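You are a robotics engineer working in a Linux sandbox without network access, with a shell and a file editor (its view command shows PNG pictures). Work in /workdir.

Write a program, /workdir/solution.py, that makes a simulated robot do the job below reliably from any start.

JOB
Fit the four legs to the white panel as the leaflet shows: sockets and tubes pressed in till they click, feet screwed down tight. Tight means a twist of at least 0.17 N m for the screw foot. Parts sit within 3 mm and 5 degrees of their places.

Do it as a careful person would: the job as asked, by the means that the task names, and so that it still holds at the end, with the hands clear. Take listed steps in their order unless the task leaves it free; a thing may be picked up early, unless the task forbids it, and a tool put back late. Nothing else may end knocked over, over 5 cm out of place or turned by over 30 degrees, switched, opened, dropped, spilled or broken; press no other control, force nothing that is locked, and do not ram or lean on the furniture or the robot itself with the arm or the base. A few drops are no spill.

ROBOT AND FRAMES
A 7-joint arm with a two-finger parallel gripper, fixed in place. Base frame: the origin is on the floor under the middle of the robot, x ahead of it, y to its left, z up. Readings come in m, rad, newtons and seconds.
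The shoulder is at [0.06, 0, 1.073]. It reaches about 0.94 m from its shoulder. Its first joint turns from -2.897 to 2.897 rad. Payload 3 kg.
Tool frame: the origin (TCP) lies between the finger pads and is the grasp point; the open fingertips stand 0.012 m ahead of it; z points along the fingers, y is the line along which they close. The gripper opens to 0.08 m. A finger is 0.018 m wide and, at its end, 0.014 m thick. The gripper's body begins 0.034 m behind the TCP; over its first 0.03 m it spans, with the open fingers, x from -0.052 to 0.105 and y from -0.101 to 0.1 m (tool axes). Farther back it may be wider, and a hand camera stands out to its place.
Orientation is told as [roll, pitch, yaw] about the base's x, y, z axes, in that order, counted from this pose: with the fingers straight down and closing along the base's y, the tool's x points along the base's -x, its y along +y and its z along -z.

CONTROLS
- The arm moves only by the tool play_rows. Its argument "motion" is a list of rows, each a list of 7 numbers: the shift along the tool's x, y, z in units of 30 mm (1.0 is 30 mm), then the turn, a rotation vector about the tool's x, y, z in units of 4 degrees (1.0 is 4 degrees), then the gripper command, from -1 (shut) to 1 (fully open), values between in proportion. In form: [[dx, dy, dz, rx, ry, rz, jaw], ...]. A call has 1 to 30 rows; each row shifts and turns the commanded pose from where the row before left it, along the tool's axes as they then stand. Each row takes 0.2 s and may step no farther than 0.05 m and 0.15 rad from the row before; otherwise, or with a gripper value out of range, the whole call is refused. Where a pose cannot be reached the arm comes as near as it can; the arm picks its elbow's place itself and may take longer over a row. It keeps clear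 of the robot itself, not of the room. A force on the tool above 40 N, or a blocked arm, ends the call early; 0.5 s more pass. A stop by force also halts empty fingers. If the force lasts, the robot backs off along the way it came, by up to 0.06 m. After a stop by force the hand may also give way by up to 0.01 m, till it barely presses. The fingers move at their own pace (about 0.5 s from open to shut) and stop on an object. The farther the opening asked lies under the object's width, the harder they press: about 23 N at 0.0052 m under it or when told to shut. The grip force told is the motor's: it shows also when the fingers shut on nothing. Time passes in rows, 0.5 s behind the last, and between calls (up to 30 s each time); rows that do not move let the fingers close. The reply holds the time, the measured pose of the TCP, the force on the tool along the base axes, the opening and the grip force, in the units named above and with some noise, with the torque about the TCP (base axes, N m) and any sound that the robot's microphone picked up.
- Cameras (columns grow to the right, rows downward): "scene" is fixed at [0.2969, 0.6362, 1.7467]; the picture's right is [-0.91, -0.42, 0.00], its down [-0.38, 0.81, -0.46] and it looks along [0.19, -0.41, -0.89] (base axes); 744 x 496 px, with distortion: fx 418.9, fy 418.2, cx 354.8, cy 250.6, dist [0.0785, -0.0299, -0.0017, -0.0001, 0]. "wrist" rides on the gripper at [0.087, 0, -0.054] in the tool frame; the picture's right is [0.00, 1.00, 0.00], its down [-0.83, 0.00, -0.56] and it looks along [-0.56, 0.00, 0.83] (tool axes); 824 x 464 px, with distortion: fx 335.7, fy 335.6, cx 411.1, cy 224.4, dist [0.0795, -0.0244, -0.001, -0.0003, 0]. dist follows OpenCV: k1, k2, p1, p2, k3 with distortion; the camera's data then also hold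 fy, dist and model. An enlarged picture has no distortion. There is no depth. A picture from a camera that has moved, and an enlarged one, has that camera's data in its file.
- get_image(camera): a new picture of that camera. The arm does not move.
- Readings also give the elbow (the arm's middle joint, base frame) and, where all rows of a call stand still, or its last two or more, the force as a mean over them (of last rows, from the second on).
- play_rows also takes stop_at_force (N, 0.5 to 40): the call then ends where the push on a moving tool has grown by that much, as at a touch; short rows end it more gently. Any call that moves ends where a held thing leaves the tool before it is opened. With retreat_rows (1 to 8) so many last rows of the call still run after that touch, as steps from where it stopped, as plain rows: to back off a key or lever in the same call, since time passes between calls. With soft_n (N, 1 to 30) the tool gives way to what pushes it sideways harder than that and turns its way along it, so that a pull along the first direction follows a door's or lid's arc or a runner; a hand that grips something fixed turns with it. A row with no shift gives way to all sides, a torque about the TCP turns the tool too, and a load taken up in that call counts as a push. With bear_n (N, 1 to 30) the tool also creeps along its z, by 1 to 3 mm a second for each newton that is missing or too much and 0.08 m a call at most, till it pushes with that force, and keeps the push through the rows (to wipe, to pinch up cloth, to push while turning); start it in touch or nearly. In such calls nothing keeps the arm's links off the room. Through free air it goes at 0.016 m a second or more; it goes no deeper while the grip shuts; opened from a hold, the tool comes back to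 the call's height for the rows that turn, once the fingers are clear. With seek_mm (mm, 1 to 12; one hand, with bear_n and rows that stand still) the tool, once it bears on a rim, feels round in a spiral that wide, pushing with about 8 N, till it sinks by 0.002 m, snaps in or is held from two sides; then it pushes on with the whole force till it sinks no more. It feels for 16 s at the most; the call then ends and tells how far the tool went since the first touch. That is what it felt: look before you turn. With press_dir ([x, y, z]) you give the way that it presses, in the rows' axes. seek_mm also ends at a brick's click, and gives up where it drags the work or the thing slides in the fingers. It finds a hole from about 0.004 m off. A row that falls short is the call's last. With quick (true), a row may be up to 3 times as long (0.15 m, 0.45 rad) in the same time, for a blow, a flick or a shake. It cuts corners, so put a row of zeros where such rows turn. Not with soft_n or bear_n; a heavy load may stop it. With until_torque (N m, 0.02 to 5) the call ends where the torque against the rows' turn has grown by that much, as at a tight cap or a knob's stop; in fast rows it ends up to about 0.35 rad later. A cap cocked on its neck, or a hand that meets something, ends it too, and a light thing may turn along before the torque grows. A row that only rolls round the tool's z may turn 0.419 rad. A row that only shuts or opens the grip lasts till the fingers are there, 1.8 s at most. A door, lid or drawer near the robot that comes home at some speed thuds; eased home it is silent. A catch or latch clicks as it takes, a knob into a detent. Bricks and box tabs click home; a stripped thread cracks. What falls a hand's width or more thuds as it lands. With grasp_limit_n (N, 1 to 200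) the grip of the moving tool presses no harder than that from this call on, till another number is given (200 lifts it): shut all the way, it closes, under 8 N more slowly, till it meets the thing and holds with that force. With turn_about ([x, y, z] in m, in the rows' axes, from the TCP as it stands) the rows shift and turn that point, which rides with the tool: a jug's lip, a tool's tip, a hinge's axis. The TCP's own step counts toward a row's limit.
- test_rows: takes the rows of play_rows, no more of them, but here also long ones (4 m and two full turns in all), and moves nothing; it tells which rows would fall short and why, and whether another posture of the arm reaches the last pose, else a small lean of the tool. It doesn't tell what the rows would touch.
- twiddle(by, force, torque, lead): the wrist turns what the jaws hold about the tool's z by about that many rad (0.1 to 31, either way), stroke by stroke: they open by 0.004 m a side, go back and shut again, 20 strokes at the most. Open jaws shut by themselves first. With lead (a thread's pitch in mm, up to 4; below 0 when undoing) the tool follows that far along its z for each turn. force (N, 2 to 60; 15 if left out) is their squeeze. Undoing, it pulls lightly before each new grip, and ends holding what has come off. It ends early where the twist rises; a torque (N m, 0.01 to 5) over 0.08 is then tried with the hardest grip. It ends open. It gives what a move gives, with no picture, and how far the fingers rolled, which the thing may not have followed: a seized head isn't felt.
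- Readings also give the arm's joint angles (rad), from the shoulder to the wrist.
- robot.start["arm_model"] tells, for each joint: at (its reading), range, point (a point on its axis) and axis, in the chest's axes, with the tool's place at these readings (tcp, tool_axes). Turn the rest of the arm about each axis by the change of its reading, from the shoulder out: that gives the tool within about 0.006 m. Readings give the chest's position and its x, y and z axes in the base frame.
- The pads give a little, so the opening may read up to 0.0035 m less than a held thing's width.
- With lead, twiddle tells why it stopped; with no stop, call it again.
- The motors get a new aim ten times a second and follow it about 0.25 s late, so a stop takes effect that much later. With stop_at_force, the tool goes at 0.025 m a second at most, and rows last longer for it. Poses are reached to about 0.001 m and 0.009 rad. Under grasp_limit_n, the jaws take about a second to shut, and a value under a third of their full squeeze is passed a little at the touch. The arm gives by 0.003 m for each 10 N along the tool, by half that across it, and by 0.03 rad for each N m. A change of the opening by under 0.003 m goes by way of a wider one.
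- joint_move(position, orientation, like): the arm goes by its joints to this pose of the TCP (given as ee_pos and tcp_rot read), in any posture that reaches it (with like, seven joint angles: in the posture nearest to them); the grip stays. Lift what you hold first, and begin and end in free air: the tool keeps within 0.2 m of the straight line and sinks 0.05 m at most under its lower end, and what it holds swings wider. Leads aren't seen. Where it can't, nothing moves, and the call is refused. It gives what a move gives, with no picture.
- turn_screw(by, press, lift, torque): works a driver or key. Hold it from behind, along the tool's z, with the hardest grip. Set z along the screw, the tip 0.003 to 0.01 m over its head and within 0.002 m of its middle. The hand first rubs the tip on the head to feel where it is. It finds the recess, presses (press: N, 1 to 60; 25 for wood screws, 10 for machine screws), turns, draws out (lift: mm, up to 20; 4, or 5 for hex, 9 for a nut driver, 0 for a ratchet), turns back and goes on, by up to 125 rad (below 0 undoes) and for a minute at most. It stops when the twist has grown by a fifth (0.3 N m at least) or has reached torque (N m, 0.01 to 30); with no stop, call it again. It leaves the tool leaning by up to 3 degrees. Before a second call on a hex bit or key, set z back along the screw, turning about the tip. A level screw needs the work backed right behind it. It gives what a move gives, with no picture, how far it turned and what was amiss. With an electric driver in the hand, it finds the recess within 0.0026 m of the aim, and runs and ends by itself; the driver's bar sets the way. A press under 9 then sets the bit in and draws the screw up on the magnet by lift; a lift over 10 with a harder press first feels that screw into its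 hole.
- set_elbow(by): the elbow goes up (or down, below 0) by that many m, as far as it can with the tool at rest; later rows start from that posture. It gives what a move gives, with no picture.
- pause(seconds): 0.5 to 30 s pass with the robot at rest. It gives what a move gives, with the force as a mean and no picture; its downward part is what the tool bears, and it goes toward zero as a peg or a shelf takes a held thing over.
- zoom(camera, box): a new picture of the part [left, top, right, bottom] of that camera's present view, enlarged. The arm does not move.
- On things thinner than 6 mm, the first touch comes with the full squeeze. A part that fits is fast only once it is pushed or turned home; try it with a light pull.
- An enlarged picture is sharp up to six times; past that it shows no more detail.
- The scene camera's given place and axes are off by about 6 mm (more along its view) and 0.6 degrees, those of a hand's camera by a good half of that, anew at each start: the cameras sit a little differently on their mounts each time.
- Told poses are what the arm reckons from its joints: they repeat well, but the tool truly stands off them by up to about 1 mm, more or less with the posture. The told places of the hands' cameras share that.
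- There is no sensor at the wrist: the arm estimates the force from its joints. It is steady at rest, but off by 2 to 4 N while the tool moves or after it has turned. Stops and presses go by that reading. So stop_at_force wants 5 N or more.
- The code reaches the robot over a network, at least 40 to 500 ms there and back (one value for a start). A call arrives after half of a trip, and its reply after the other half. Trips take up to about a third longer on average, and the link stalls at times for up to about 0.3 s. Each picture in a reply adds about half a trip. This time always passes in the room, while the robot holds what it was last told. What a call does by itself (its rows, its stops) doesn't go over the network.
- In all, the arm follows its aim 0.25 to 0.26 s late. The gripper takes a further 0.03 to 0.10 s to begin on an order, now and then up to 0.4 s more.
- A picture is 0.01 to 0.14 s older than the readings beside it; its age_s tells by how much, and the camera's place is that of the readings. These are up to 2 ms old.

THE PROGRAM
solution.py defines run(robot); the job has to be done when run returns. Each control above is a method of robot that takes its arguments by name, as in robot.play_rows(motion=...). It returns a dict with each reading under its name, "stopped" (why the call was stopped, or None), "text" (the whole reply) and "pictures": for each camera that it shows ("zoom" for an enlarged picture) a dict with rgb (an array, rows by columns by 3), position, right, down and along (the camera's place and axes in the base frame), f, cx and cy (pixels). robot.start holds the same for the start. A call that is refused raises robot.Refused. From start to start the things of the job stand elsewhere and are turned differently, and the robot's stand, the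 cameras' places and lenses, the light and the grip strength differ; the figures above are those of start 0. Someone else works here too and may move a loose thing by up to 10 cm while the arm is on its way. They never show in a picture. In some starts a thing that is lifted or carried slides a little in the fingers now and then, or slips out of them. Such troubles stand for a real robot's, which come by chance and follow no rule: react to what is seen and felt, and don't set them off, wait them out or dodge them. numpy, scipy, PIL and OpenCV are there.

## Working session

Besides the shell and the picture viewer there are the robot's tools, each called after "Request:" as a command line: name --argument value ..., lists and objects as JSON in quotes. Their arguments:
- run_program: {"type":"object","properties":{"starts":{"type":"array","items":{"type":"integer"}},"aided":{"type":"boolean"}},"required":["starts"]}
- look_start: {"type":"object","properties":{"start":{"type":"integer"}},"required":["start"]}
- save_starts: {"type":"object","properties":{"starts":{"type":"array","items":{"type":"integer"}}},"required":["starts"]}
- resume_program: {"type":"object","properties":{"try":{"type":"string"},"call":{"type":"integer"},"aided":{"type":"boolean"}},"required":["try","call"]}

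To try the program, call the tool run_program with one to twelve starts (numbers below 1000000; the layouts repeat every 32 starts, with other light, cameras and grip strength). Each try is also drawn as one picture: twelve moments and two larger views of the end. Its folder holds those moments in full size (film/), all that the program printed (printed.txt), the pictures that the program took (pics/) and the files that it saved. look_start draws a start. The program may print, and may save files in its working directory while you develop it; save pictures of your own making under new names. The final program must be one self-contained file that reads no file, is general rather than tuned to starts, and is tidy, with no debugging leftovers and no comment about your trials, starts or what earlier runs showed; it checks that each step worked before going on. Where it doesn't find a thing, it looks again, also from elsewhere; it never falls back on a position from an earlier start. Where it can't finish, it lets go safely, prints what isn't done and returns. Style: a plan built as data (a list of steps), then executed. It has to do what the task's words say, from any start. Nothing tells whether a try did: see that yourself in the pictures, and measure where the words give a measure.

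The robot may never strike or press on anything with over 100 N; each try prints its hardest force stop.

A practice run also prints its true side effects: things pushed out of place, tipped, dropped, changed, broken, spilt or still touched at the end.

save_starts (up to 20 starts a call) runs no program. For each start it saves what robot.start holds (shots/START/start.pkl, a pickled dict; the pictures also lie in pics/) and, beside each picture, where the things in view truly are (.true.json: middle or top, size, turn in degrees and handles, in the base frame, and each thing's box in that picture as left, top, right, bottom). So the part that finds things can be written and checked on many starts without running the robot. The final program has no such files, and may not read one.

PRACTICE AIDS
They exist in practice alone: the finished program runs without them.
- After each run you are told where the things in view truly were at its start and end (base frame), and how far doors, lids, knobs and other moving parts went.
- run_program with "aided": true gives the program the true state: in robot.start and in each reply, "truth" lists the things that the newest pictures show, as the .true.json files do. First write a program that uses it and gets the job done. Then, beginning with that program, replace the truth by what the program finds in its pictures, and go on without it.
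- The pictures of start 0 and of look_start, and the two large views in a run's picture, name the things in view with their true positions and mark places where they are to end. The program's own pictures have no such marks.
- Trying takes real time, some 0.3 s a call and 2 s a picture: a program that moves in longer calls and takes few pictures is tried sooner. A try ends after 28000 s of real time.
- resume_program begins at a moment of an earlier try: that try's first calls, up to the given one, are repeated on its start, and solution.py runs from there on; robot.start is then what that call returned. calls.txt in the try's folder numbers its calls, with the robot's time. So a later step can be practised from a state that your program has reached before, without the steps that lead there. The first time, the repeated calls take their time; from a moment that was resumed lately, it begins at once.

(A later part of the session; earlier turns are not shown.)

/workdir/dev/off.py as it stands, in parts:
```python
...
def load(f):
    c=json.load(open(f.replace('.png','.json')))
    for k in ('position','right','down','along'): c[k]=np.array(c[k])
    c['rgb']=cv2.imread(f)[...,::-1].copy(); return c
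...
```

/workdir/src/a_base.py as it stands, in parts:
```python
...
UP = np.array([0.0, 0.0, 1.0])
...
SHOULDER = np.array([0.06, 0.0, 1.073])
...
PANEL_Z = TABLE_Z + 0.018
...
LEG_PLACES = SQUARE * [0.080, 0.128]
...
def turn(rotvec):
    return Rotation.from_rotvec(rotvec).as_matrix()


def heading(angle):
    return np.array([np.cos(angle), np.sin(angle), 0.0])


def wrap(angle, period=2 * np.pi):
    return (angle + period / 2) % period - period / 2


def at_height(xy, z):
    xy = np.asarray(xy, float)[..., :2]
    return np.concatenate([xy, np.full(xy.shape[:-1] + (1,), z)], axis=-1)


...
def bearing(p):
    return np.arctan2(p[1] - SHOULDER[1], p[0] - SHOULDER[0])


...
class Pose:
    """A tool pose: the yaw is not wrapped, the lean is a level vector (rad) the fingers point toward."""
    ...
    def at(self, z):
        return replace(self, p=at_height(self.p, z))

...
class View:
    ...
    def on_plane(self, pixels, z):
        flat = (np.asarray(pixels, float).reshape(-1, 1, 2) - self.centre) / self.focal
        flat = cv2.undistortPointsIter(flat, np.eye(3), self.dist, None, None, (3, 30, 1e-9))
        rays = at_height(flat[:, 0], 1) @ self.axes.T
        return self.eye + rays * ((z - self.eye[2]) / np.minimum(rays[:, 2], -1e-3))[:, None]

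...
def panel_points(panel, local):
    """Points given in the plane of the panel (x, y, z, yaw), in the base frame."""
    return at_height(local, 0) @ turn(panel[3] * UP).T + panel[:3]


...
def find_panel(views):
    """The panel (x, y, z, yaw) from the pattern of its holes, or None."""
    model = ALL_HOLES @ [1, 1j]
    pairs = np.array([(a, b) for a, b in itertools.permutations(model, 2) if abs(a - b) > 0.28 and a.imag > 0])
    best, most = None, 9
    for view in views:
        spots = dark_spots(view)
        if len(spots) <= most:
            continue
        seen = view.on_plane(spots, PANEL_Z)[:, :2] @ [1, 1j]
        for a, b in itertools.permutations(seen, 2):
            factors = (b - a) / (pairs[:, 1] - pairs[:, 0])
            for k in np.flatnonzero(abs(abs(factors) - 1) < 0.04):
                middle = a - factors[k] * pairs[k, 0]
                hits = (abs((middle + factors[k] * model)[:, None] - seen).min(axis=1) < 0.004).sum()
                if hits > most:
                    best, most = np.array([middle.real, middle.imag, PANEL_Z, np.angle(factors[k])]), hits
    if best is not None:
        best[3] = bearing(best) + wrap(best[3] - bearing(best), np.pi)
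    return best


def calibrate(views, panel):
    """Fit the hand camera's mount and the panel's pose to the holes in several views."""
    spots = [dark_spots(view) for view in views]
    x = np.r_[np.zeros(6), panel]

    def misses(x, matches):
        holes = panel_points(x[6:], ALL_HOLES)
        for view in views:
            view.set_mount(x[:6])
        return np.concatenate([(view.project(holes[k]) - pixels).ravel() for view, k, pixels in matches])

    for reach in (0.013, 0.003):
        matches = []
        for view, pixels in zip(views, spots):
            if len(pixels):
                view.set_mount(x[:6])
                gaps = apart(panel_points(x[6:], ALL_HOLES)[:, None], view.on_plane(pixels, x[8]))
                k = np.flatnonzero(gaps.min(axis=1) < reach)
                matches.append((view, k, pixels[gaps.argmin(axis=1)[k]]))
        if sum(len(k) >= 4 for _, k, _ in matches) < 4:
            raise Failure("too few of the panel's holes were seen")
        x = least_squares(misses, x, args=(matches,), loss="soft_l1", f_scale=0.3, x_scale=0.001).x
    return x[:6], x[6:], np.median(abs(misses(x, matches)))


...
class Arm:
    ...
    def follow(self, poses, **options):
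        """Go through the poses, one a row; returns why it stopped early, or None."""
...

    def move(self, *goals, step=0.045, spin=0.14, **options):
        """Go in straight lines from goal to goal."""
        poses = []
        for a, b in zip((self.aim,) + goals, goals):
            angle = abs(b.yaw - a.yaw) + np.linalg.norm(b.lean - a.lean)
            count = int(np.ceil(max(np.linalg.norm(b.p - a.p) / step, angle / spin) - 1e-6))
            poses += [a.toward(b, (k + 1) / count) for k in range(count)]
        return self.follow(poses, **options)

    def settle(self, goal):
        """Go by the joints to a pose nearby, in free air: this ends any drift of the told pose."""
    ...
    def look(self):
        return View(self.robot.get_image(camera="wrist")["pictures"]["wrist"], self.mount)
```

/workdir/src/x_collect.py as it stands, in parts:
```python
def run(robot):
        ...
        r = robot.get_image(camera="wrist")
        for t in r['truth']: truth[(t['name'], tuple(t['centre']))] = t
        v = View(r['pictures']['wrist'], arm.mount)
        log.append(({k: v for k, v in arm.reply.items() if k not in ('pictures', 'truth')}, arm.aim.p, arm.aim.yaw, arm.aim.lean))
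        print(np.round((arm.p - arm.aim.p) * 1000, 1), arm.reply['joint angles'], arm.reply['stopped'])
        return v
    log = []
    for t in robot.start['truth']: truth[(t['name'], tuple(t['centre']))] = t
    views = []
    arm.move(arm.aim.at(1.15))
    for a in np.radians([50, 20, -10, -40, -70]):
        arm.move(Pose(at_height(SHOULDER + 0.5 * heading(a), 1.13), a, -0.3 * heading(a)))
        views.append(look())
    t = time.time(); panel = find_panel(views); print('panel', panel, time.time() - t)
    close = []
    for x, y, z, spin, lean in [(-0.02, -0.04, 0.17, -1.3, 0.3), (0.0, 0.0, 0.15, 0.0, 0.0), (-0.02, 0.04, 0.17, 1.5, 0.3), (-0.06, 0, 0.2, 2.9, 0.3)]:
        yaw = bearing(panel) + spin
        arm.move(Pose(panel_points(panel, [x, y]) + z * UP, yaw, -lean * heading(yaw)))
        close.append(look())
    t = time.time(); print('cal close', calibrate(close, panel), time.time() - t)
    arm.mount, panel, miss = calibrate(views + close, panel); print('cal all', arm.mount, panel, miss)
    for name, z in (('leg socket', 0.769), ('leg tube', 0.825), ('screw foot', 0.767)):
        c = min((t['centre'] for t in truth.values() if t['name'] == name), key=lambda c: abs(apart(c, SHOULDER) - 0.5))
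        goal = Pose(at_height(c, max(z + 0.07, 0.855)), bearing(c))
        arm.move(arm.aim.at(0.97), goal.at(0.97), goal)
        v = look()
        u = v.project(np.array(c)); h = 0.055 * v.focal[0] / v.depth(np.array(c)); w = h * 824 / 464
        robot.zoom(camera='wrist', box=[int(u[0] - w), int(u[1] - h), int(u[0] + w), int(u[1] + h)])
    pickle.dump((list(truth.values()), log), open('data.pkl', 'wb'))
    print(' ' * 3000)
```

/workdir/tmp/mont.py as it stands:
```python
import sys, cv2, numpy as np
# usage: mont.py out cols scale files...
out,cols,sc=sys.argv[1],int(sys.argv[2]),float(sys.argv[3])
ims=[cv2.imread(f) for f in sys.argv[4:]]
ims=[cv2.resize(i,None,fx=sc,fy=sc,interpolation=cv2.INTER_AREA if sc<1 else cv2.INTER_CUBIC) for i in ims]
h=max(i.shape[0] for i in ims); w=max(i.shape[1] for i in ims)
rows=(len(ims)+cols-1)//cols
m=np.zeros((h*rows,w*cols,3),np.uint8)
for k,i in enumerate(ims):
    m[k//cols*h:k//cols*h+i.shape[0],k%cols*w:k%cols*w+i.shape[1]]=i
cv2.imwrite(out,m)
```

View /workdir/tmp/a.png

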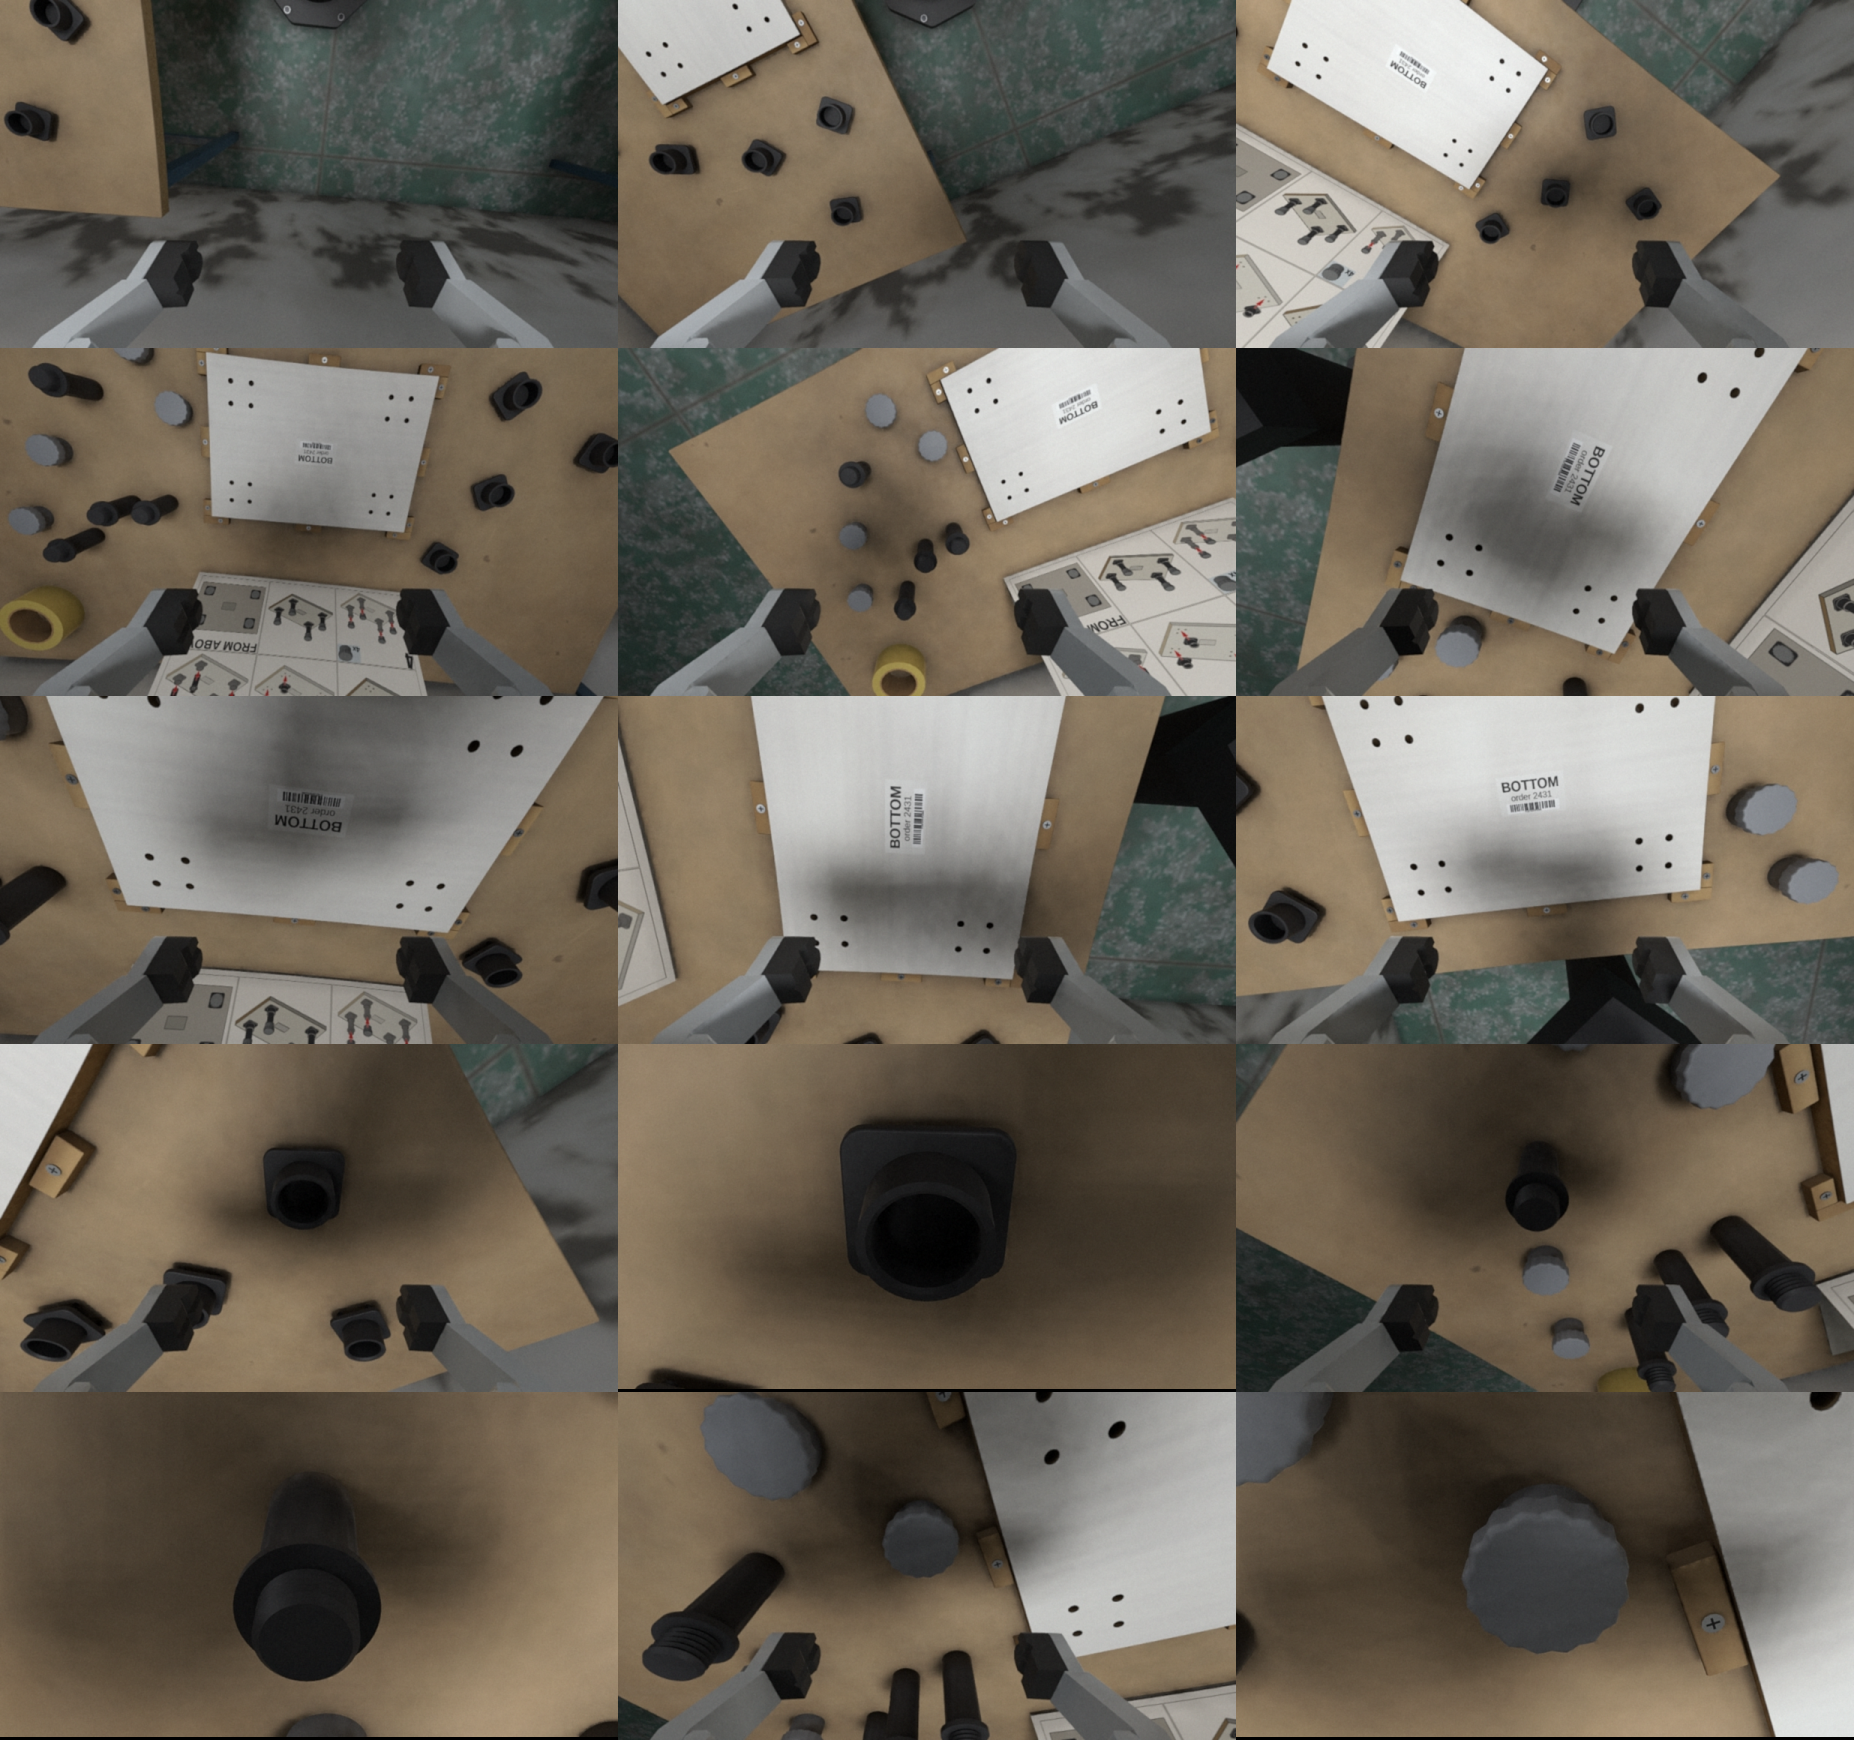

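```bash
cd /workdir; python - <<'EOF'
s=open('src/a_base.py').read()
s=s.replace('''    """Points given in the plane of the panel (x, y, z, yaw), in the base frame."""
    return at_height(local, 0) @ turn(panel[3] * UP).T + panel[:3]''','''    """Points given in the plane of the panel (x, y, yaw), in the base frame."""
    return at_height(local, 0) @ turn(panel[2] * UP).T + at_height(panel, PANEL_Z)''')
s=s.replace('"""The panel (x, y, z, yaw) from','"""The panel (x, y, yaw) from').replace("middle.imag, PANEL_Z, np.angle","middle.imag, np.angle")
s=s.replace("best[3] = bearing(best) + wrap(best[3] - bearing(best), np.pi)","best[2] = bearing(best) + wrap(best[2] - bearing(best), np.pi)")
s=s.replace("view.on_plane(pixels, x[8])","view.on_plane(pixels, PANEL_Z)")
s=s.replace("def move(self, *goals, step=0.045, spin=0.14, **options):","def move(self, *goals, step=0.045, spin=0.14, rest=0, **options):")
s=s.replace("        return self.follow(poses, **options)\n\n    def settle","        return self.follow(poses + [goals[-1]] * rest, **options)\n\n    def settle")
open('src/a_base.py','w').write(s)
s=open('src/x_collect.py').read()
a=s.index("    views = []"); b=s.index("    for name, z in")
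s=s[:a]+'''    views = []
    high = lambda a, r: Pose(at_height(SHOULDER + r * heading(a), 1.13), a, -0.3 * heading(a))
    arm.move(arm.aim.at(1.13))
    for a in np.radians([0, -35, 35]):
        arm.move(high(a, 0.5), rest=2)
        views = [look()]
        panel = find_panel(views)
        if panel is not None: break
    for a, r in ((0.66, 0.44), (0.52, 0.6), (0, 0.6), (-0.52, 0.6), (-0.66, 0.44)):
        arm.move(high(bearing(panel) + a, r), rest=2)
        views.append(look())
    close = []
    for k, spin in [(1, 1.9), (2, 0.4), (0, -1.57), (3, -0.4)]:
        arm.move(Pose(panel_points(panel, LEG_PLACES[k] * [0.8, 1]) + 0.13 * UP, panel[2] + spin), rest=3)
        close.append(look())
    print('cal close', calibrate(close, panel))
    arm.mount, panel, miss = calibrate(views + close, panel); print('cal all', arm.mount, panel, miss)
'''+s[b:]
s=s.replace("goal.at(0.97), goal)","goal.at(0.97), goal, rest=3)")
open('src/x_collect.py','w').write(s)
EOF
cat src/a_base.py src/x_collect.py > solution.py
```

```text
(no output)
```

Request:
run_program --starts '[0,1,2,3,4,5,6,7,8,9,10,11]' --aided true

```text
start 0: the program ran to its end; ended at 46 s after 30 calls; force stops 0; side effects: none; picture: runs/027_start0/film.png
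truly, at the start (base frame, m): leg socket middle [0.394, 0.357, 0.758], turned -14.0 degrees; leg tube middle [0.555, -0.484, 0.784], turned 91.0 degrees; screw foot middle [0.357, -0.147, 0.756], turned 36.0 degrees; leg socket middle [0.456, 0.568, 0.758], turned 165.0 degrees; leg tube middle [0.404, -0.232, 0.784], turned -44.0 degrees; screw foot middle [0.457, -0.374, 0.756], turned -13.0 degrees; leg socket middle [0.632, 0.318, 0.758], turned -81.0 degrees; leg tube middle [0.589, -0.265, 0.784], turned -87.0 degrees; screw foot middle [0.644, -0.431, 0.756], turned -23.0 degrees; leg socket middle [0.565, 0.43, 0.758], turned -77.0 degrees; leg tube middle [0.738, -0.271, 0.784], turned -23.0 degrees; screw foot middle [0.494, -0.235, 0.756], turned -125.0 degrees
truly, at the end (base frame, m): leg socket middle [0.394, 0.357, 0.758], turned -14.0 degrees; leg tube middle [0.555, -0.484, 0.784], turned 91.0 degrees; screw foot middle [0.357, -0.147, 0.756], turned 36.0 degrees; leg socket middle [0.456, 0.568, 0.758], turned 165.0 degrees; leg tube middle [0.404, -0.232, 0.784], turned -44.0 degrees; screw foot middle [0.457, -0.374, 0.756], turned -13.0 degrees; leg socket middle [0.632, 0.318, 0.758], turned -81.0 degrees; leg tube middle [0.589, -0.265, 0.784], turned -87.0 degrees; screw foot middle [0.644, -0.431, 0.756], turned -23.0 degrees; leg socket middle [0.565, 0.43, 0.758], turned -77.0 degrees; leg tube middle [0.738, -0.271, 0.784], turned -23.0 degrees; screw foot middle [0.494, -0.235, 0.756], turned -125.0 degrees; bottom panel middle [0.546, 0.05, 0.749], turned -90.0 degrees

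start 1: the program ran to its end; ended at 51 s after 30 calls; force stops 0; side effects: none; picture: runs/027_start1/film.png
truly, at the start (base frame, m): leg socket middle [0.498, 0.498, 0.758], turned -14.0 degrees; leg tube middle [0.65, -0.367, 0.784], turned 4.0 degrees; screw foot middle [0.633, -0.475, 0.756], turned 21.0 degrees; leg socket middle [0.716, 0.484, 0.758], turned 97.0 degrees; leg tube middle [0.728, -0.341, 0.784], turned -26.0 degrees; screw foot middle [0.531, -0.194, 0.756], turned 174.0 degrees; leg socket middle [0.697, 0.349, 0.758], turned 83.0 degrees; leg tube middle [0.815, -0.154, 0.784], turned -96.0 degrees; screw foot middle [0.454, -0.366, 0.756], turned -66.0 degrees; leg socket middle [0.475, 0.362, 0.758], turned 152.0 degrees; leg tube middle [0.641, -0.26, 0.784], turned -145.0 degrees; screw foot middle [0.44, -0.189, 0.756], turned -14.0 degrees
truly, at the end (base frame, m): leg socket middle [0.498, 0.498, 0.758], turned -14.0 degrees; leg tube middle [0.65, -0.367, 0.784], turned 4.0 degrees; screw foot middle [0.633, -0.475, 0.756], turned 21.0 degrees; leg socket middle [0.716, 0.484, 0.758], turned 97.0 degrees; leg tube middle [0.728, -0.341, 0.784], turned -26.0 degrees; screw foot middle [0.531, -0.194, 0.756], turned 174.0 degrees; leg tube middle [0.815, -0.154, 0.784], turned -96.0 degrees; screw foot middle [0.454, -0.366, 0.756], turned -66.0 degrees; leg socket middle [0.475, 0.362, 0.758], turned 152.0 degrees; leg tube middle [0.641, -0.26, 0.784], turned -145.0 degrees; screw foot middle [0.44, -0.189, 0.756], turned -14.0 degrees; bottom panel middle [0.596, 0.05, 0.749], turned -90.0 degrees; leaflet middle [0.861, 0.115, 0.873], turned -88.0 degrees

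start 2: the program ran to its end; ended at 49 s after 30 calls; force stops 0; side effects: none; picture: runs/027_start2/film.png
truly, at the start (base frame, m): leg socket middle [0.441, 0.519, 0.758], turned -76.0 degrees; leg tube middle [0.614, -0.198, 0.784], turned -176.0 degrees; screw foot middle [0.489, -0.107, 0.756], turned -18.0 degrees; leg socket middle [0.737, 0.409, 0.758], turned 172.0 degrees; leg tube middle [0.702, -0.11, 0.784], turned 11.0 degrees; screw foot middle [0.409, -0.016, 0.756], turned -142.0 degrees; leg socket middle [0.628, 0.449, 0.758], turned -173.0 degrees; leg tube middle [0.43, -0.217, 0.784], turned -61.0 degrees; screw foot middle [0.605, -0.346, 0.756], turned 93.0 degrees; leg socket middle [0.599, 0.533, 0.758], turned 177.0 degrees; leg tube middle [0.728, -0.246, 0.784], turned 168.0 degrees; screw foot middle [0.51, -0.245, 0.756], turned 66.0 degrees
truly, at the end (base frame, m): leg socket middle [0.441, 0.519, 0.758], turned -76.0 degrees; leg tube middle [0.614, -0.198, 0.784], turned -176.0 degrees; screw foot middle [0.489, -0.107, 0.756], turned -18.0 degrees; leg socket middle [0.737, 0.409, 0.758], turned 172.0 degrees; leg tube middle [0.702, -0.11, 0.784], turned 11.0 degrees; leg socket middle [0.628, 0.449, 0.758], turned -173.0 degrees; leg tube middle [0.43, -0.217, 0.784], turned -61.0 degrees; screw foot middle [0.605, -0.346, 0.756], turned 93.0 degrees; leg socket middle [0.599, 0.533, 0.758], turned 177.0 degrees; leg tube middle [0.728, -0.246, 0.784], turned 168.0 degrees; screw foot middle [0.51, -0.245, 0.756], turned 66.0 degrees; bottom panel middle [0.596, 0.15, 0.749], turned -90.0 degrees

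start 3: the program ran to its end; ended at 51 s after 30 calls; force stops 0; side effects: none; picture: runs/027_start3/film.png
truly, at the start (base frame, m): leg socket middle [0.504, 0.302, 0.758], turned -93.0 degrees; leg tube middle [0.856, -0.165, 0.784], turned 177.0 degrees; screw foot middle [0.513, -0.318, 0.756], turned 22.0 degrees; leg socket middle [0.533, 0.472, 0.758], turned -53.0 degrees; leg tube middle [0.825, -0.255, 0.784], turned 158.0 degrees; screw foot middle [0.647, -0.391, 0.756], turned -82.0 degrees; leg socket middle [0.76, 0.264, 0.758], turned 152.0 degrees; leg tube middle [0.561, -0.401, 0.784], turned -92.0 degrees; screw foot middle [0.609, -0.28, 0.756], turned -163.0 degrees; leg socket middle [0.653, 0.312, 0.758], turned -146.0 degrees; leg tube middle [0.569, -0.489, 0.784], turned 25.0 degrees; screw foot middle [0.76, -0.367, 0.756], turned -163.0 degrees; bottom panel middle [0.646, 0.0, 0.749], turned -90.0 degrees
truly, at the end (base frame, m): leg tube middle [0.856, -0.165, 0.784], turned 177.0 degrees; screw foot middle [0.513, -0.318, 0.756], turned 22.0 degrees; leg socket middle [0.533, 0.472, 0.758], turned -53.0 degrees; leg tube middle [0.825, -0.255, 0.784], turned 158.0 degrees; screw foot middle [0.647, -0.391, 0.756], turned -82.0 degrees; leg socket middle [0.76, 0.264, 0.758], turned 152.0 degrees; leg tube middle [0.561, -0.401, 0.784], turned -92.0 degrees; screw foot middle [0.609, -0.28, 0.756], turned -163.0 degrees; leg socket middle [0.653, 0.312, 0.758], turned -146.0 degrees; leg tube middle [0.569, -0.489, 0.784], turned 25.0 degrees; screw foot middle [0.76, -0.367, 0.756], turned -163.0 degrees; bottom panel middle [0.646, 0.0, 0.749], turned -90.0 degrees

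start 4: the program ran to its end; ended at 46 s after 30 calls; force stops 0; side effects: none; picture: runs/027_start4/film.png
truly, at the start (base frame, m): leg socket middle [0.407, 0.267, 0.758], turned 172.0 degrees; leg tube middle [0.766, -0.272, 0.784], turned -159.0 degrees; screw foot middle [0.415, -0.028, 0.756], turned -55.0 degrees; leg socket middle [0.672, 0.383, 0.758], turned -178.0 degrees; leg tube middle [0.497, -0.473, 0.784], turned -99.0 degrees; screw foot middle [0.662, -0.457, 0.756], turned 58.0 degrees; leg socket middle [0.524, 0.389, 0.758], turned -51.0 degrees; leg tube middle [0.661, -0.182, 0.784], turned 13.0 degrees; screw foot middle [0.773, -0.037, 0.756], turned -174.0 degrees; leg socket middle [0.676, 0.308, 0.758], turned -92.0 degrees; leg tube middle [0.415, -0.342, 0.784], turned -101.0 degrees; screw foot middle [0.689, -0.356, 0.756], turned -56.0 degrees; bottom panel middle [0.596, 0.05, 0.749], turned -90.0 degrees
truly, at the end (base frame, m): leg socket middle [0.407, 0.267, 0.758], turned 172.0 degrees; leg tube middle [0.766, -0.272, 0.784], turned -159.0 degrees; screw foot middle [0.415, -0.028, 0.756], turned -55.0 degrees; leg socket middle [0.672, 0.383, 0.758], turned -178.0 degrees; leg tube middle [0.497, -0.473, 0.784], turned -99.0 degrees; screw foot middle [0.662, -0.457, 0.756], turned 58.0 degrees; leg socket middle [0.524, 0.389, 0.758], turned -51.0 degrees; leg tube middle [0.661, -0.182, 0.784], turned 13.0 degrees; screw foot middle [0.773, -0.037, 0.756], turned -174.0 degrees; leg socket middle [0.676, 0.308, 0.758], turned -92.0 degrees; leg tube middle [0.415, -0.342, 0.784], turned -101.0 degrees; screw foot middle [0.689, -0.356, 0.756], turned -56.0 degrees; bottom panel middle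 [0.596, 0.05, 0.749], turned -90.0 degrees

start 5: the program ran to its end; ended at 44 s after 30 calls; force stops 0; side effects: none; picture: runs/027_start5/film.png
truly, at the start (base frame, m): leg socket middle [0.589, 0.463, 0.758], turned 177.0 degrees; leg tube middle [0.878, -0.112, 0.784], turned -17.0 degrees; screw foot middle [0.646, -0.169, 0.756], turned 150.0 degrees; leg socket middle [0.516, 0.188, 0.758], turned -178.0 degrees; leg tube middle [0.792, -0.3, 0.784], turned 115.0 degrees; screw foot middle [0.542, -0.262, 0.756], turned -30.0 degrees; leg socket middle [0.652, 0.382, 0.758], turned -5.0 degrees; leg tube middle [0.898, -0.184, 0.784], turned 176.0 degrees; screw foot middle [0.541, -0.408, 0.756], turned 36.0 degrees; leg socket middle [0.605, 0.549, 0.758], turned 92.0 degrees; leg tube middle [0.896, -0.273, 0.784], turned 20.0 degrees; screw foot middle [0.667, -0.279, 0.756], turned 87.0 degrees
truly, at the end (base frame, m): leg tube middle [0.878, -0.112, 0.784], turned -17.0 degrees; screw foot middle [0.646, -0.169, 0.756], turned 150.0 degrees; leg socket middle [0.516, 0.188, 0.758], turned -178.0 degrees; leg tube middle [0.792, -0.3, 0.784], turned 115.0 degrees; screw foot middle [0.542, -0.262, 0.756], turned -30.0 degrees; leg tube middle [0.898, -0.184, 0.784], turned 176.0 degrees; screw foot middle [0.541, -0.408, 0.756], turned 36.0 degrees; leg tube middle [0.896, -0.273, 0.784], turned 20.0 degrees; screw foot middle [0.667, -0.279, 0.756], turned 87.0 degrees; bottom panel middle [0.696, 0.1, 0.749], turned -90.0 degrees

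start 6: the program ran to its end; ended at 46 s after 30 calls; force stops 0; side effects: none; picture: runs/027_start6/film.png
truly, at the start (base frame, m): leg socket middle [0.561, 0.016, 0.758], turned 90.0 degrees; leg tube middle [0.121, -0.495, 0.784], turned 38.0 degrees; screw foot middle [0.192, -0.741, 0.756], turned -86.0 degrees; leg socket middle [0.732, 0.081, 0.758], turned -63.0 degrees; leg tube middle [0.319, -0.547, 0.784], turned 105.0 degrees; screw foot middle [0.142, -0.615, 0.756], turned 99.0 degrees; leg socket middle [0.733, -0.222, 0.758], turned 19.0 degrees; leg tube middle [0.276, -0.698, 0.784], turned -49.0 degrees; screw foot middle [0.225, -0.412, 0.756], turned 71.0 degrees; leg socket middle [0.679, -0.084, 0.758], turned -15.0 degrees; leg tube middle [0.279, -0.597, 0.784], turned 45.0 degrees; screw foot middle [0.129, -0.391, 0.756], turned -37.0 degrees; bottom panel middle [0.421, -0.28, 0.749], turned -135.0 degrees
truly, at the end (base frame, m): leg socket middle [0.561, 0.016, 0.758], turned 90.0 degrees; leg tube middle [0.121, -0.495, 0.784], turned 38.0 degrees; screw foot middle [0.192, -0.741, 0.756], turned -86.0 degrees; leg socket middle [0.732, 0.081, 0.758], turned -63.0 degrees; leg tube middle [0.319, -0.547, 0.784], turned 105.0 degrees; screw foot middle [0.142, -0.615, 0.756], turned 99.0 degrees; leg socket middle [0.733, -0.222, 0.758], turned 19.0 degrees; leg tube middle [0.276, -0.698, 0.784], turned -49.0 degrees; screw foot middle [0.225, -0.412, 0.756], turned 71.0 degrees; leg socket middle [0.679, -0.084, 0.758], turned -15.0 degrees; leg tube middle [0.279, -0.597, 0.784], turned 45.0 degrees; screw foot middle [0.129, -0.391, 0.756], turned -37.0 degrees; bottom panel middle [0.421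, -0.28, 0.749], turned -135.0 degrees

start 7: the program ran to its end; ended at 46 s after 30 calls; force stops 0; side effects: none; picture: runs/027_start7/film.png
truly, at the start (base frame, m): leg socket middle [0.645, 0.476, 0.758], turned 77.0 degrees; leg tube middle [0.789, -0.09, 0.784], turned 30.0 degrees; screw foot middle [0.419, -0.214, 0.756], turned 107.0 degrees; leg socket middle [0.398, 0.434, 0.758], turned -153.0 degrees; leg tube middle [0.792, -0.232, 0.784], turned 159.0 degrees; screw foot middle [0.589, -0.086, 0.756], turned 50.0 degrees; leg socket middle [0.362, 0.249, 0.758], turned 119.0 degrees; leg tube middle [0.575, -0.203, 0.784], turned 105.0 degrees; screw foot middle [0.496, -0.113, 0.756], turned 131.0 degrees; leg socket middle [0.483, 0.494, 0.758], turned -172.0 degrees; leg tube middle [0.672, -0.185, 0.784], turned -125.0 degrees; screw foot middle [0.536, -0.359, 0.756], turned 65.0 degrees
truly, at the end (base frame, m): leg socket middle [0.645, 0.476, 0.758], turned 77.0 degrees; leg tube middle [0.789, -0.09, 0.784], turned 30.0 degrees; screw foot middle [0.419, -0.214, 0.756], turned 107.0 degrees; leg socket middle [0.398, 0.434, 0.758], turned -153.0 degrees; leg tube middle [0.792, -0.232, 0.784], turned 159.0 degrees; screw foot middle [0.589, -0.086, 0.756], turned 50.0 degrees; leg socket middle [0.362, 0.249, 0.758], turned 119.0 degrees; leg tube middle [0.575, -0.203, 0.784], turned 105.0 degrees; screw foot middle [0.496, -0.113, 0.756], turned 131.0 degrees; leg socket middle [0.483, 0.494, 0.758], turned -172.0 degrees; leg tube middle [0.672, -0.185, 0.784], turned -125.0 degrees; screw foot middle [0.536, -0.359, 0.756], turned 65.0 degrees; bottom panel middle [0.546, 0.15, 0.749], turned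 -90.0 degrees; leaflet middle [0.889, 0.221, 0.873], turned -80.0 degrees; tape roll middle [0.911, -0.35, 0.764], turned -65.0 degrees

start 8: the program ran to its end; ended at 43 s after 30 calls; force stops 0; side effects: none; picture: runs/027_start8/film.png
truly, at the start (base frame, m): leg socket middle [0.598, 0.406, 0.758], turned 2.0 degrees; leg tube middle [0.766, -0.356, 0.784], turned -171.0 degrees; screw foot middle [0.491, -0.26, 0.756], turned -99.0 degrees; leg socket middle [0.401, 0.283, 0.758], turned -18.0 degrees; leg tube middle [0.435, -0.339, 0.784], turned 126.0 degrees; screw foot middle [0.444, -0.454, 0.756], turned -110.0 degrees; leg socket middle [0.5, 0.286, 0.758], turned -168.0 degrees; leg tube middle [0.647, -0.249, 0.784], turned -89.0 degrees; screw foot middle [0.631, -0.347, 0.756], turned 16.0 degrees; leg socket middle [0.733, 0.284, 0.758], turned 26.0 degrees; leg tube middle [0.664, -0.424, 0.784], turned 19.0 degrees; screw foot middle [0.579, -0.274, 0.756], turned 89.0 degrees; bottom panel middle [0.596, 0.0, 0.749], turned -90.0 degrees
truly, at the end (base frame, m): leg tube middle [0.766, -0.356, 0.784], turned -171.0 degrees; screw foot middle [0.491, -0.26, 0.756], turned -99.0 degrees; leg socket middle [0.401, 0.283, 0.758], turned -18.0 degrees; leg tube middle [0.435, -0.339, 0.784], turned 126.0 degrees; screw foot middle [0.444, -0.454, 0.756], turned -110.0 degrees; leg socket middle [0.5, 0.286, 0.758], turned -168.0 degrees; leg tube middle [0.647, -0.249, 0.784], turned -89.0 degrees; screw foot middle [0.631, -0.347, 0.756], turned 16.0 degrees; leg socket middle [0.733, 0.284, 0.758], turned 26.0 degrees; leg tube middle [0.664, -0.424, 0.784], turned 19.0 degrees; screw foot middle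 [0.579, -0.274, 0.756], turned 89.0 degrees; bottom panel middle [0.596, 0.0, 0.749], turned -90.0 degrees; leaflet middle [0.881, -0.027, 0.873], turned -87.0 degrees

start 9: the program ran to its end; ended at 50 s after 30 calls; force stops 0; side effects: none; picture: runs/027_start9/film.png
truly, at the start (base frame, m): leg socket middle [0.677, 0.359, 0.758], turned 172.0 degrees; leg tube middle [0.42, -0.001, 0.784], turned -66.0 degrees; screw foot middle [0.554, -0.416, 0.756], turned 92.0 degrees; leg socket middle [0.557, 0.357, 0.758], turned 175.0 degrees; leg tube middle [0.875, -0.236, 0.784], turned 11.0 degrees; screw foot middle [0.497, -0.233, 0.756], turned -82.0 degrees; leg socket middle [0.648, 0.443, 0.758], turned 22.0 degrees; leg tube middle [0.646, -0.164, 0.784], turned -95.0 degrees; screw foot middle [0.425, -0.22, 0.756], turned -167.0 degrees; leg socket middle [0.692, 0.567, 0.758], turned 0.0 degrees; leg tube middle [0.829, -0.109, 0.784], turned 51.0 degrees; screw foot middle [0.569, -0.194, 0.756], turned 82.0 degrees
truly, at the end (base frame, m): leg tube middle [0.42, -0.001, 0.784], turned -66.0 degrees; screw foot middle [0.554, -0.416, 0.756], turned 92.0 degrees; leg socket middle [0.557, 0.357, 0.758], turned 175.0 degrees; leg tube middle [0.875, -0.236, 0.784], turned 11.0 degrees; screw foot middle [0.497, -0.233, 0.756], turned -82.0 degrees; leg tube middle [0.646, -0.164, 0.784], turned -95.0 degrees; screw foot middle [0.425, -0.22, 0.756], turned -167.0 degrees; leg tube middle [0.829, -0.109, 0.784], turned 51.0 degrees; screw foot middle [0.569, -0.194, 0.756], turned 82.0 degrees; bottom panel middle [0.596, 0.1, 0.749], turned -90.0 degrees

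start 10: the program ran to its end; ended at 50 s after 30 calls; force stops 0; side effects: none; picture: runs/027_start10/film.png
truly, at the start (base frame, m): leg socket middle [0.539, 0.422, 0.758], turned 89.0 degrees; leg tube middle [0.581, -0.129, 0.784], turned -165.0 degrees; screw foot middle [0.44, -0.177, 0.756], turned -47.0 degrees; leg socket middle [0.792, 0.342, 0.758], turned -50.0 degrees; leg tube middle [0.422, -0.013, 0.784], turned 126.0 degrees; screw foot middle [0.673, -0.158, 0.756], turned -91.0 degrees; leg socket middle [0.438, 0.469, 0.758], turned -30.0 degrees; leg tube middle [0.517, -0.11, 0.784], turned -174.0 degrees; screw foot middle [0.632, -0.316, 0.756], turned 0.0 degrees; leg socket middle [0.536, 0.654, 0.758], turned -24.0 degrees; leg tube middle [0.773, -0.331, 0.784], turned 80.0 degrees; screw foot middle [0.552, -0.33, 0.756], turned 148.0 degrees
truly, at the end (base frame, m): leg tube middle [0.581, -0.129, 0.784], turned -165.0 degrees; screw foot middle [0.44, -0.177, 0.756], turned -47.0 degrees; leg socket middle [0.792, 0.342, 0.758], turned -50.0 degrees; leg tube middle [0.422, -0.013, 0.784], turned 126.0 degrees; screw foot middle [0.673, -0.158, 0.756], turned -91.0 degrees; leg tube middle [0.517, -0.11, 0.784], turned -174.0 degrees; screw foot middle [0.632, -0.316, 0.756], turned 0.0 degrees; leg tube middle [0.773, -0.331, 0.784], turned 80.0 degrees; screw foot middle [0.552, -0.33, 0.756], turned 148.0 degrees; bottom panel middle [0.596, 0.15, 0.749], turned -90.0 degrees

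start 11: the program ran to its end; ended at 46 s after 30 calls; force stops 0; side effects: none; picture: runs/027_start11/film.png
truly, at the start (base frame, m): leg socket middle [0.479, 0.466, 0.758], turned 30.0 degrees; leg tube middle [0.41, -0.3, 0.784], turned -109.0 degrees; screw foot middle [0.429, -0.208, 0.756], turned 68.0 degrees; leg socket middle [0.517, 0.332, 0.758], turned 81.0 degrees; leg tube middle [0.663, -0.38, 0.784], turned 1.0 degrees; screw foot middle [0.832, -0.326, 0.756], turned 100.0 degrees; leg socket middle [0.416, 0.079, 0.758], turned 109.0 degrees; leg tube middle [0.828, -0.253, 0.784], turned -93.0 degrees; screw foot middle [0.518, -0.233, 0.756], turned -152.0 degrees; leg socket middle [0.726, 0.361, 0.758], turned 84.0 degrees; leg tube middle [0.741, -0.24, 0.784], turned -59.0 degrees; screw foot middle [0.535, -0.379, 0.756], turned -167.0 degrees; bottom panel middle [0.596, 0.05, 0.749], turned -90.0 degrees
truly, at the end (base frame, m): leg socket middle [0.479, 0.466, 0.758], turned 30.0 degrees; leg tube middle [0.41, -0.3, 0.784], turned -109.0 degrees; screw foot middle [0.429, -0.208, 0.756], turned 68.0 degrees; leg socket middle [0.517, 0.332, 0.758], turned 81.0 degrees; leg tube middle [0.663, -0.38, 0.784], turned 1.0 degrees; screw foot middle [0.832, -0.326, 0.756], turned 100.0 degrees; leg socket middle [0.416, 0.079, 0.758], turned 109.0 degrees; leg tube middle [0.828, -0.253, 0.784], turned -93.0 degrees; screw foot middle [0.518, -0.233, 0.756], turned -152.0 degrees; leg tube middle [0.741, -0.24, 0.784], turned -59.0 degrees; screw foot middle [0.535, -0.379, 0.756], turned -167.0 degrees; bottom panel middle [0.596, 0.05, 0.749], turned -90.0 degrees
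```

```bash
cd /workdir; for d in $(ls -d runs/027* | tail -3); do echo $d; grep -v '^ *$' $d/printed.txt; done
```

```text
runs/027_start7
[-0.4 -0.3 -0.2] [0.574, 0.01, -0.578, 1.862, 0.003, 1.567, -0.005] None
[-0.1 -0.3 -0.3] [1.019, -0.175, -0.059, 2.072, -0.009, 1.545, 0.009] None
[ 0.  -1.  -0.1] [0.956, 0.347, -0.176, 1.412, 0.051, 1.689, -0.037] None
[ 0.2 -1.   0.5] [0.595, 0.361, -0.374, 1.41, 0.108, 1.689, -0.08] None
[ 0.1 -0.  -0.2] [0.253, 0.403, -0.606, 1.403, 0.19, 1.705, -0.136] None
[-0.   0.1  0.2] [0.37, -0.229, -0.674, 2.07, -0.115, 1.55, 0.11] None
[-0.1  0.  -0.5] [0.524, 0.314, -0.483, 2.224, 0.236, 0.651, -2.028] None
[ 0.4  0.4 -0.4] [0.712, -0.028, -0.672, 2.66, -0.037, 0.504, -0.328] None
[-0.   0.  -0.3] [1.1, 0.543, -0.672, 1.96, 0.471, 0.798, 1.726] None
[ 0.4  0.3 -0.9] [1.121, 0.197, -0.525, 2.391, 0.185, 0.583, 0.845] None
cal close (array([ 0.0014959 ,  0.00136243, -0.00055897, -0.00393391, -0.00066637,
       -0.00048742]), array([0.5468913 , 0.14947722, 0.0019279 ]), np.float64(0.1424129025563161))
cal all [ 0.00192614  0.00173747 -0.00045682 -0.00240517 -0.00143481  0.00211699] [ 5.47034460e-01  1.49599847e-01 -4.48909325e-04] 0.15268748935113763
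[-0.4 -0.6 -0.2] [1.243, 0.37, -0.323, 2.222, 0.209, 0.578, -0.145] None
[ 1.2  0.2 -0.6] [0.473, 0.422, -0.852, 2.185, 0.482, 0.728, -0.33] None
[ 0.7 -0.2  0.4] [0.609, 0.443, -0.745, 2.248, 0.52, 0.621, -0.358] None
runs/027_start8
[-0.3  0.1  0.2] [0.288, 0.01, -0.288, 1.859, 0.0, 1.574, -0.005] None
[-1.   0.5 -0.3] [0.588, -0.175, 0.075, 2.072, 0.01, 1.545, -0.009] None
[-0.4  0.3 -0.2] [0.562, 0.346, -0.044, 1.408, 0.012, 1.689, -0.007] None
[-0.4  0.2  0.4] [0.218, 0.351, -0.26, 1.414, 0.073, 1.686, -0.051] None
[-0.6  0.3  0.4] [-0.134, 0.372, -0.475, 1.414, 0.141, 1.691, -0.099] None
[-0.3  0.8  0.4] [-0.108, -0.202, -0.503, 2.072, -0.079, 1.546, 0.079] None
[-0.6  0.4 -0.1] [0.045, 0.435, -0.262, 1.995, 0.168, 0.731, -2.217] None
[-0.3  0.3 -0.1] [0.278, 0.148, -0.524, 2.45, 0.136, 0.569, -0.757] None
[-0.6  0.5 -0.3] [0.834, 0.527, -0.649, 1.97, 0.438, 0.787, 1.501] None
[0.1 0.7 0.4] [0.82, 0.155, -0.531, 2.442, 0.141, 0.569, 0.576] None
cal close (array([-0.00335294,  0.00327202, -0.00016539, -0.0001219 , -0.00035361,
       -0.00199314]), array([5.95778425e-01, 2.10043375e-04, 2.90718246e-04]), np.float64(0.06129952983278031))
cal all [-3.30571401e-03  3.16976630e-03  2.94118184e-06 -5.72575196e-04
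 -5.44709927e-04 -1.96410524e-03] [5.95875632e-01 2.06027727e-04 4.05066956e-04] 0.12293786218407377
[-0.4  0.6 -0.4] [0.963, 0.319, -0.37, 2.309, 0.22, 0.545, -0.155] None
[0.1 0.5 0.5] [0.265, 0.291, -0.977, 2.367, 0.407, 0.646, -0.286] None
[0.  0.7 0.6] [0.312, 0.372, -0.81, 2.368, 0.515, 0.569, -0.363] None
runs/027_start9
[-0.3  0.3  0.5] [0.895, 0.01, -0.899, 1.862, 0.009, 1.567, -0.007] None
[-0.3  0.6  0.1] [1.269, -0.185, -0.393, 2.066, -0.058, 1.55, 0.063] None
[-0.6  0.6 -0.5] [1.133, 0.391, -0.543, 1.403, 0.171, 1.703, -0.119] None
[-0.4  0.2  0.8] [0.757, 0.433, -0.74, 1.401, 0.244, 1.716, -0.168] None
[0.8 0.9 0.4] [0.379, 0.506, -0.951, 1.396, 0.344, 1.737, -0.23] None
[-0.1  0.6  0.7] [0.604, -0.328, -0.963, 2.063, -0.216, 1.576, 0.216] None
[-0.3  0.6  0.2] [0.639, 0.524, -0.716, 2.005, 0.483, 0.787, -2.269] None
[-0.1  0.9  0.2] [1.213, 0.33, -1.223, 2.463, 0.543, 0.637, -0.85] None
[-1.4  1.4  0.1] [1.316, 0.948, -1.143, 1.792, 0.976, 1.094, 1.37] None
[-1.   0.8  0.1] [1.642, 0.586, -1.187, 2.264, 0.787, 0.81, 0.305] None
cal close (array([-0.00088818, -0.00052073,  0.00812897, -0.0011883 ,  0.00432447,
        0.00398196]), array([5.96129726e-01, 9.99229103e-02, 5.15784379e-04]), np.float64(0.12728391276266393))
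cal all [-0.00076382 -0.00016794  0.00818187  0.0004121   0.00411862  0.00445808] [ 5.96216587e-01  9.99396042e-02 -9.85807307e-07] 0.1173841557278763
[-2.2  0.5  0.3] [1.424, 0.71, -0.852, 1.946, 0.724, 0.826, -0.457] None
[0.4 1.3 0.8] [0.668, 0.723, -1.033, 1.946, 0.778, 0.939, -0.489] None
[0.7 0.4 0.4] [0.675, 0.557, -1.107, 2.358, 0.831, 0.695, -0.578] None
```

```bash
cd /workdir; ls runs/027_start0/pics | grep png | tr '\n' ' '; python tmp/mont.py tmp/a.png 3 0.75 $(for n in 0 1 2 3 4 5 6 7 8 9 10 11; do ls runs/027_start$n/pics/*wrist.png | sed -n 6p; done); python - <<'EOF'
import pickle
for n in range(12):
    T,log=pickle.load(open(f'runs/027_start{n}/data.pkl','rb'))
    print(n,[(t['name'],t['centre'],t['yaw'])+((t['size'],) if n==7 else ()) for t in T if t['name'] not in('leg socket','leg tube','screw foot')])
EOF
```

```text
000_scene.png 000_wrist.png 004_wrist.png 006_wrist.png 008_wrist.png 011_wrist.png 013_wrist.png 015_wrist.png 018_wrist.png 020_wrist.png 023_wrist.png 025_wrist.png 028_wrist.png 029_zoom.png 032_wrist.png 033_zoom.png 035_wrist.png 036_zoom.png 0 [('bottom panel', [0.546, 0.05, 0.749], -90.0), ('leaflet', [0.873, 0.098, 0.873], -89.0)]
1 [('bottom panel', [0.596, 0.05, 0.749], -90.0), ('leaflet', [0.861, 0.115, 0.873], -88.0), ('tape roll', [0.961, -0.45, 0.764], -65.0)]
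2 [('bottom panel', [0.596, 0.15, 0.749], -90.0), ('leaflet', [0.953, 0.141, 0.873], -93.0)]
3 [('bottom panel', [0.646, 0.0, 0.749], -90.0), ('leaflet', [0.967, 0.107, 0.873], -91.0)]
4 [('bottom panel', [0.596, 0.05, 0.749], -90.0), ('leaflet', [0.918, 0.058, 0.873], -88.0)]
5 [('bottom panel', [0.696, 0.1, 0.749], -90.0), ('leaflet', [0.966, 0.209, 0.873], -87.0), ('tape roll', [1.061, -0.4, 0.764], -65.0)]
6 [('bottom panel', [0.421, -0.28, 0.749], -135.0), ('leaflet', [0.672, -0.534, 0.873], -137.0)]
7 [('bottom panel', [0.546, 0.15, 0.749], -90.0, [0.36, 0.26, 0.018]), ('leaflet', [0.889, 0.221, 0.873], -80.0, [0.42, 0.193, 0.265]), ('tape roll', [0.911, -0.35, 0.764], -65.0, [0.112, 0.112, 0.048])]
8 [('bottom panel', [0.596, 0.0, 0.749], -90.0), ('leaflet', [0.881, -0.027, 0.873], -87.0)]
9 [('bottom panel', [0.596, 0.1, 0.749], -90.0), ('leaflet', [0.92, 0.171, 0.873], -95.0), ('tape roll', [0.961, -0.4, 0.764], -65.0)]
10 [('bottom panel', [0.596, 0.15, 0.749], -90.0), ('leaflet', [0.94, 0.053, 0.873], -88.0)]
11 [('bottom panel', [0.596, 0.05, 0.749], -90.0), ('leaflet', [0.892, 0.055, 0.873], -81.0)]
```

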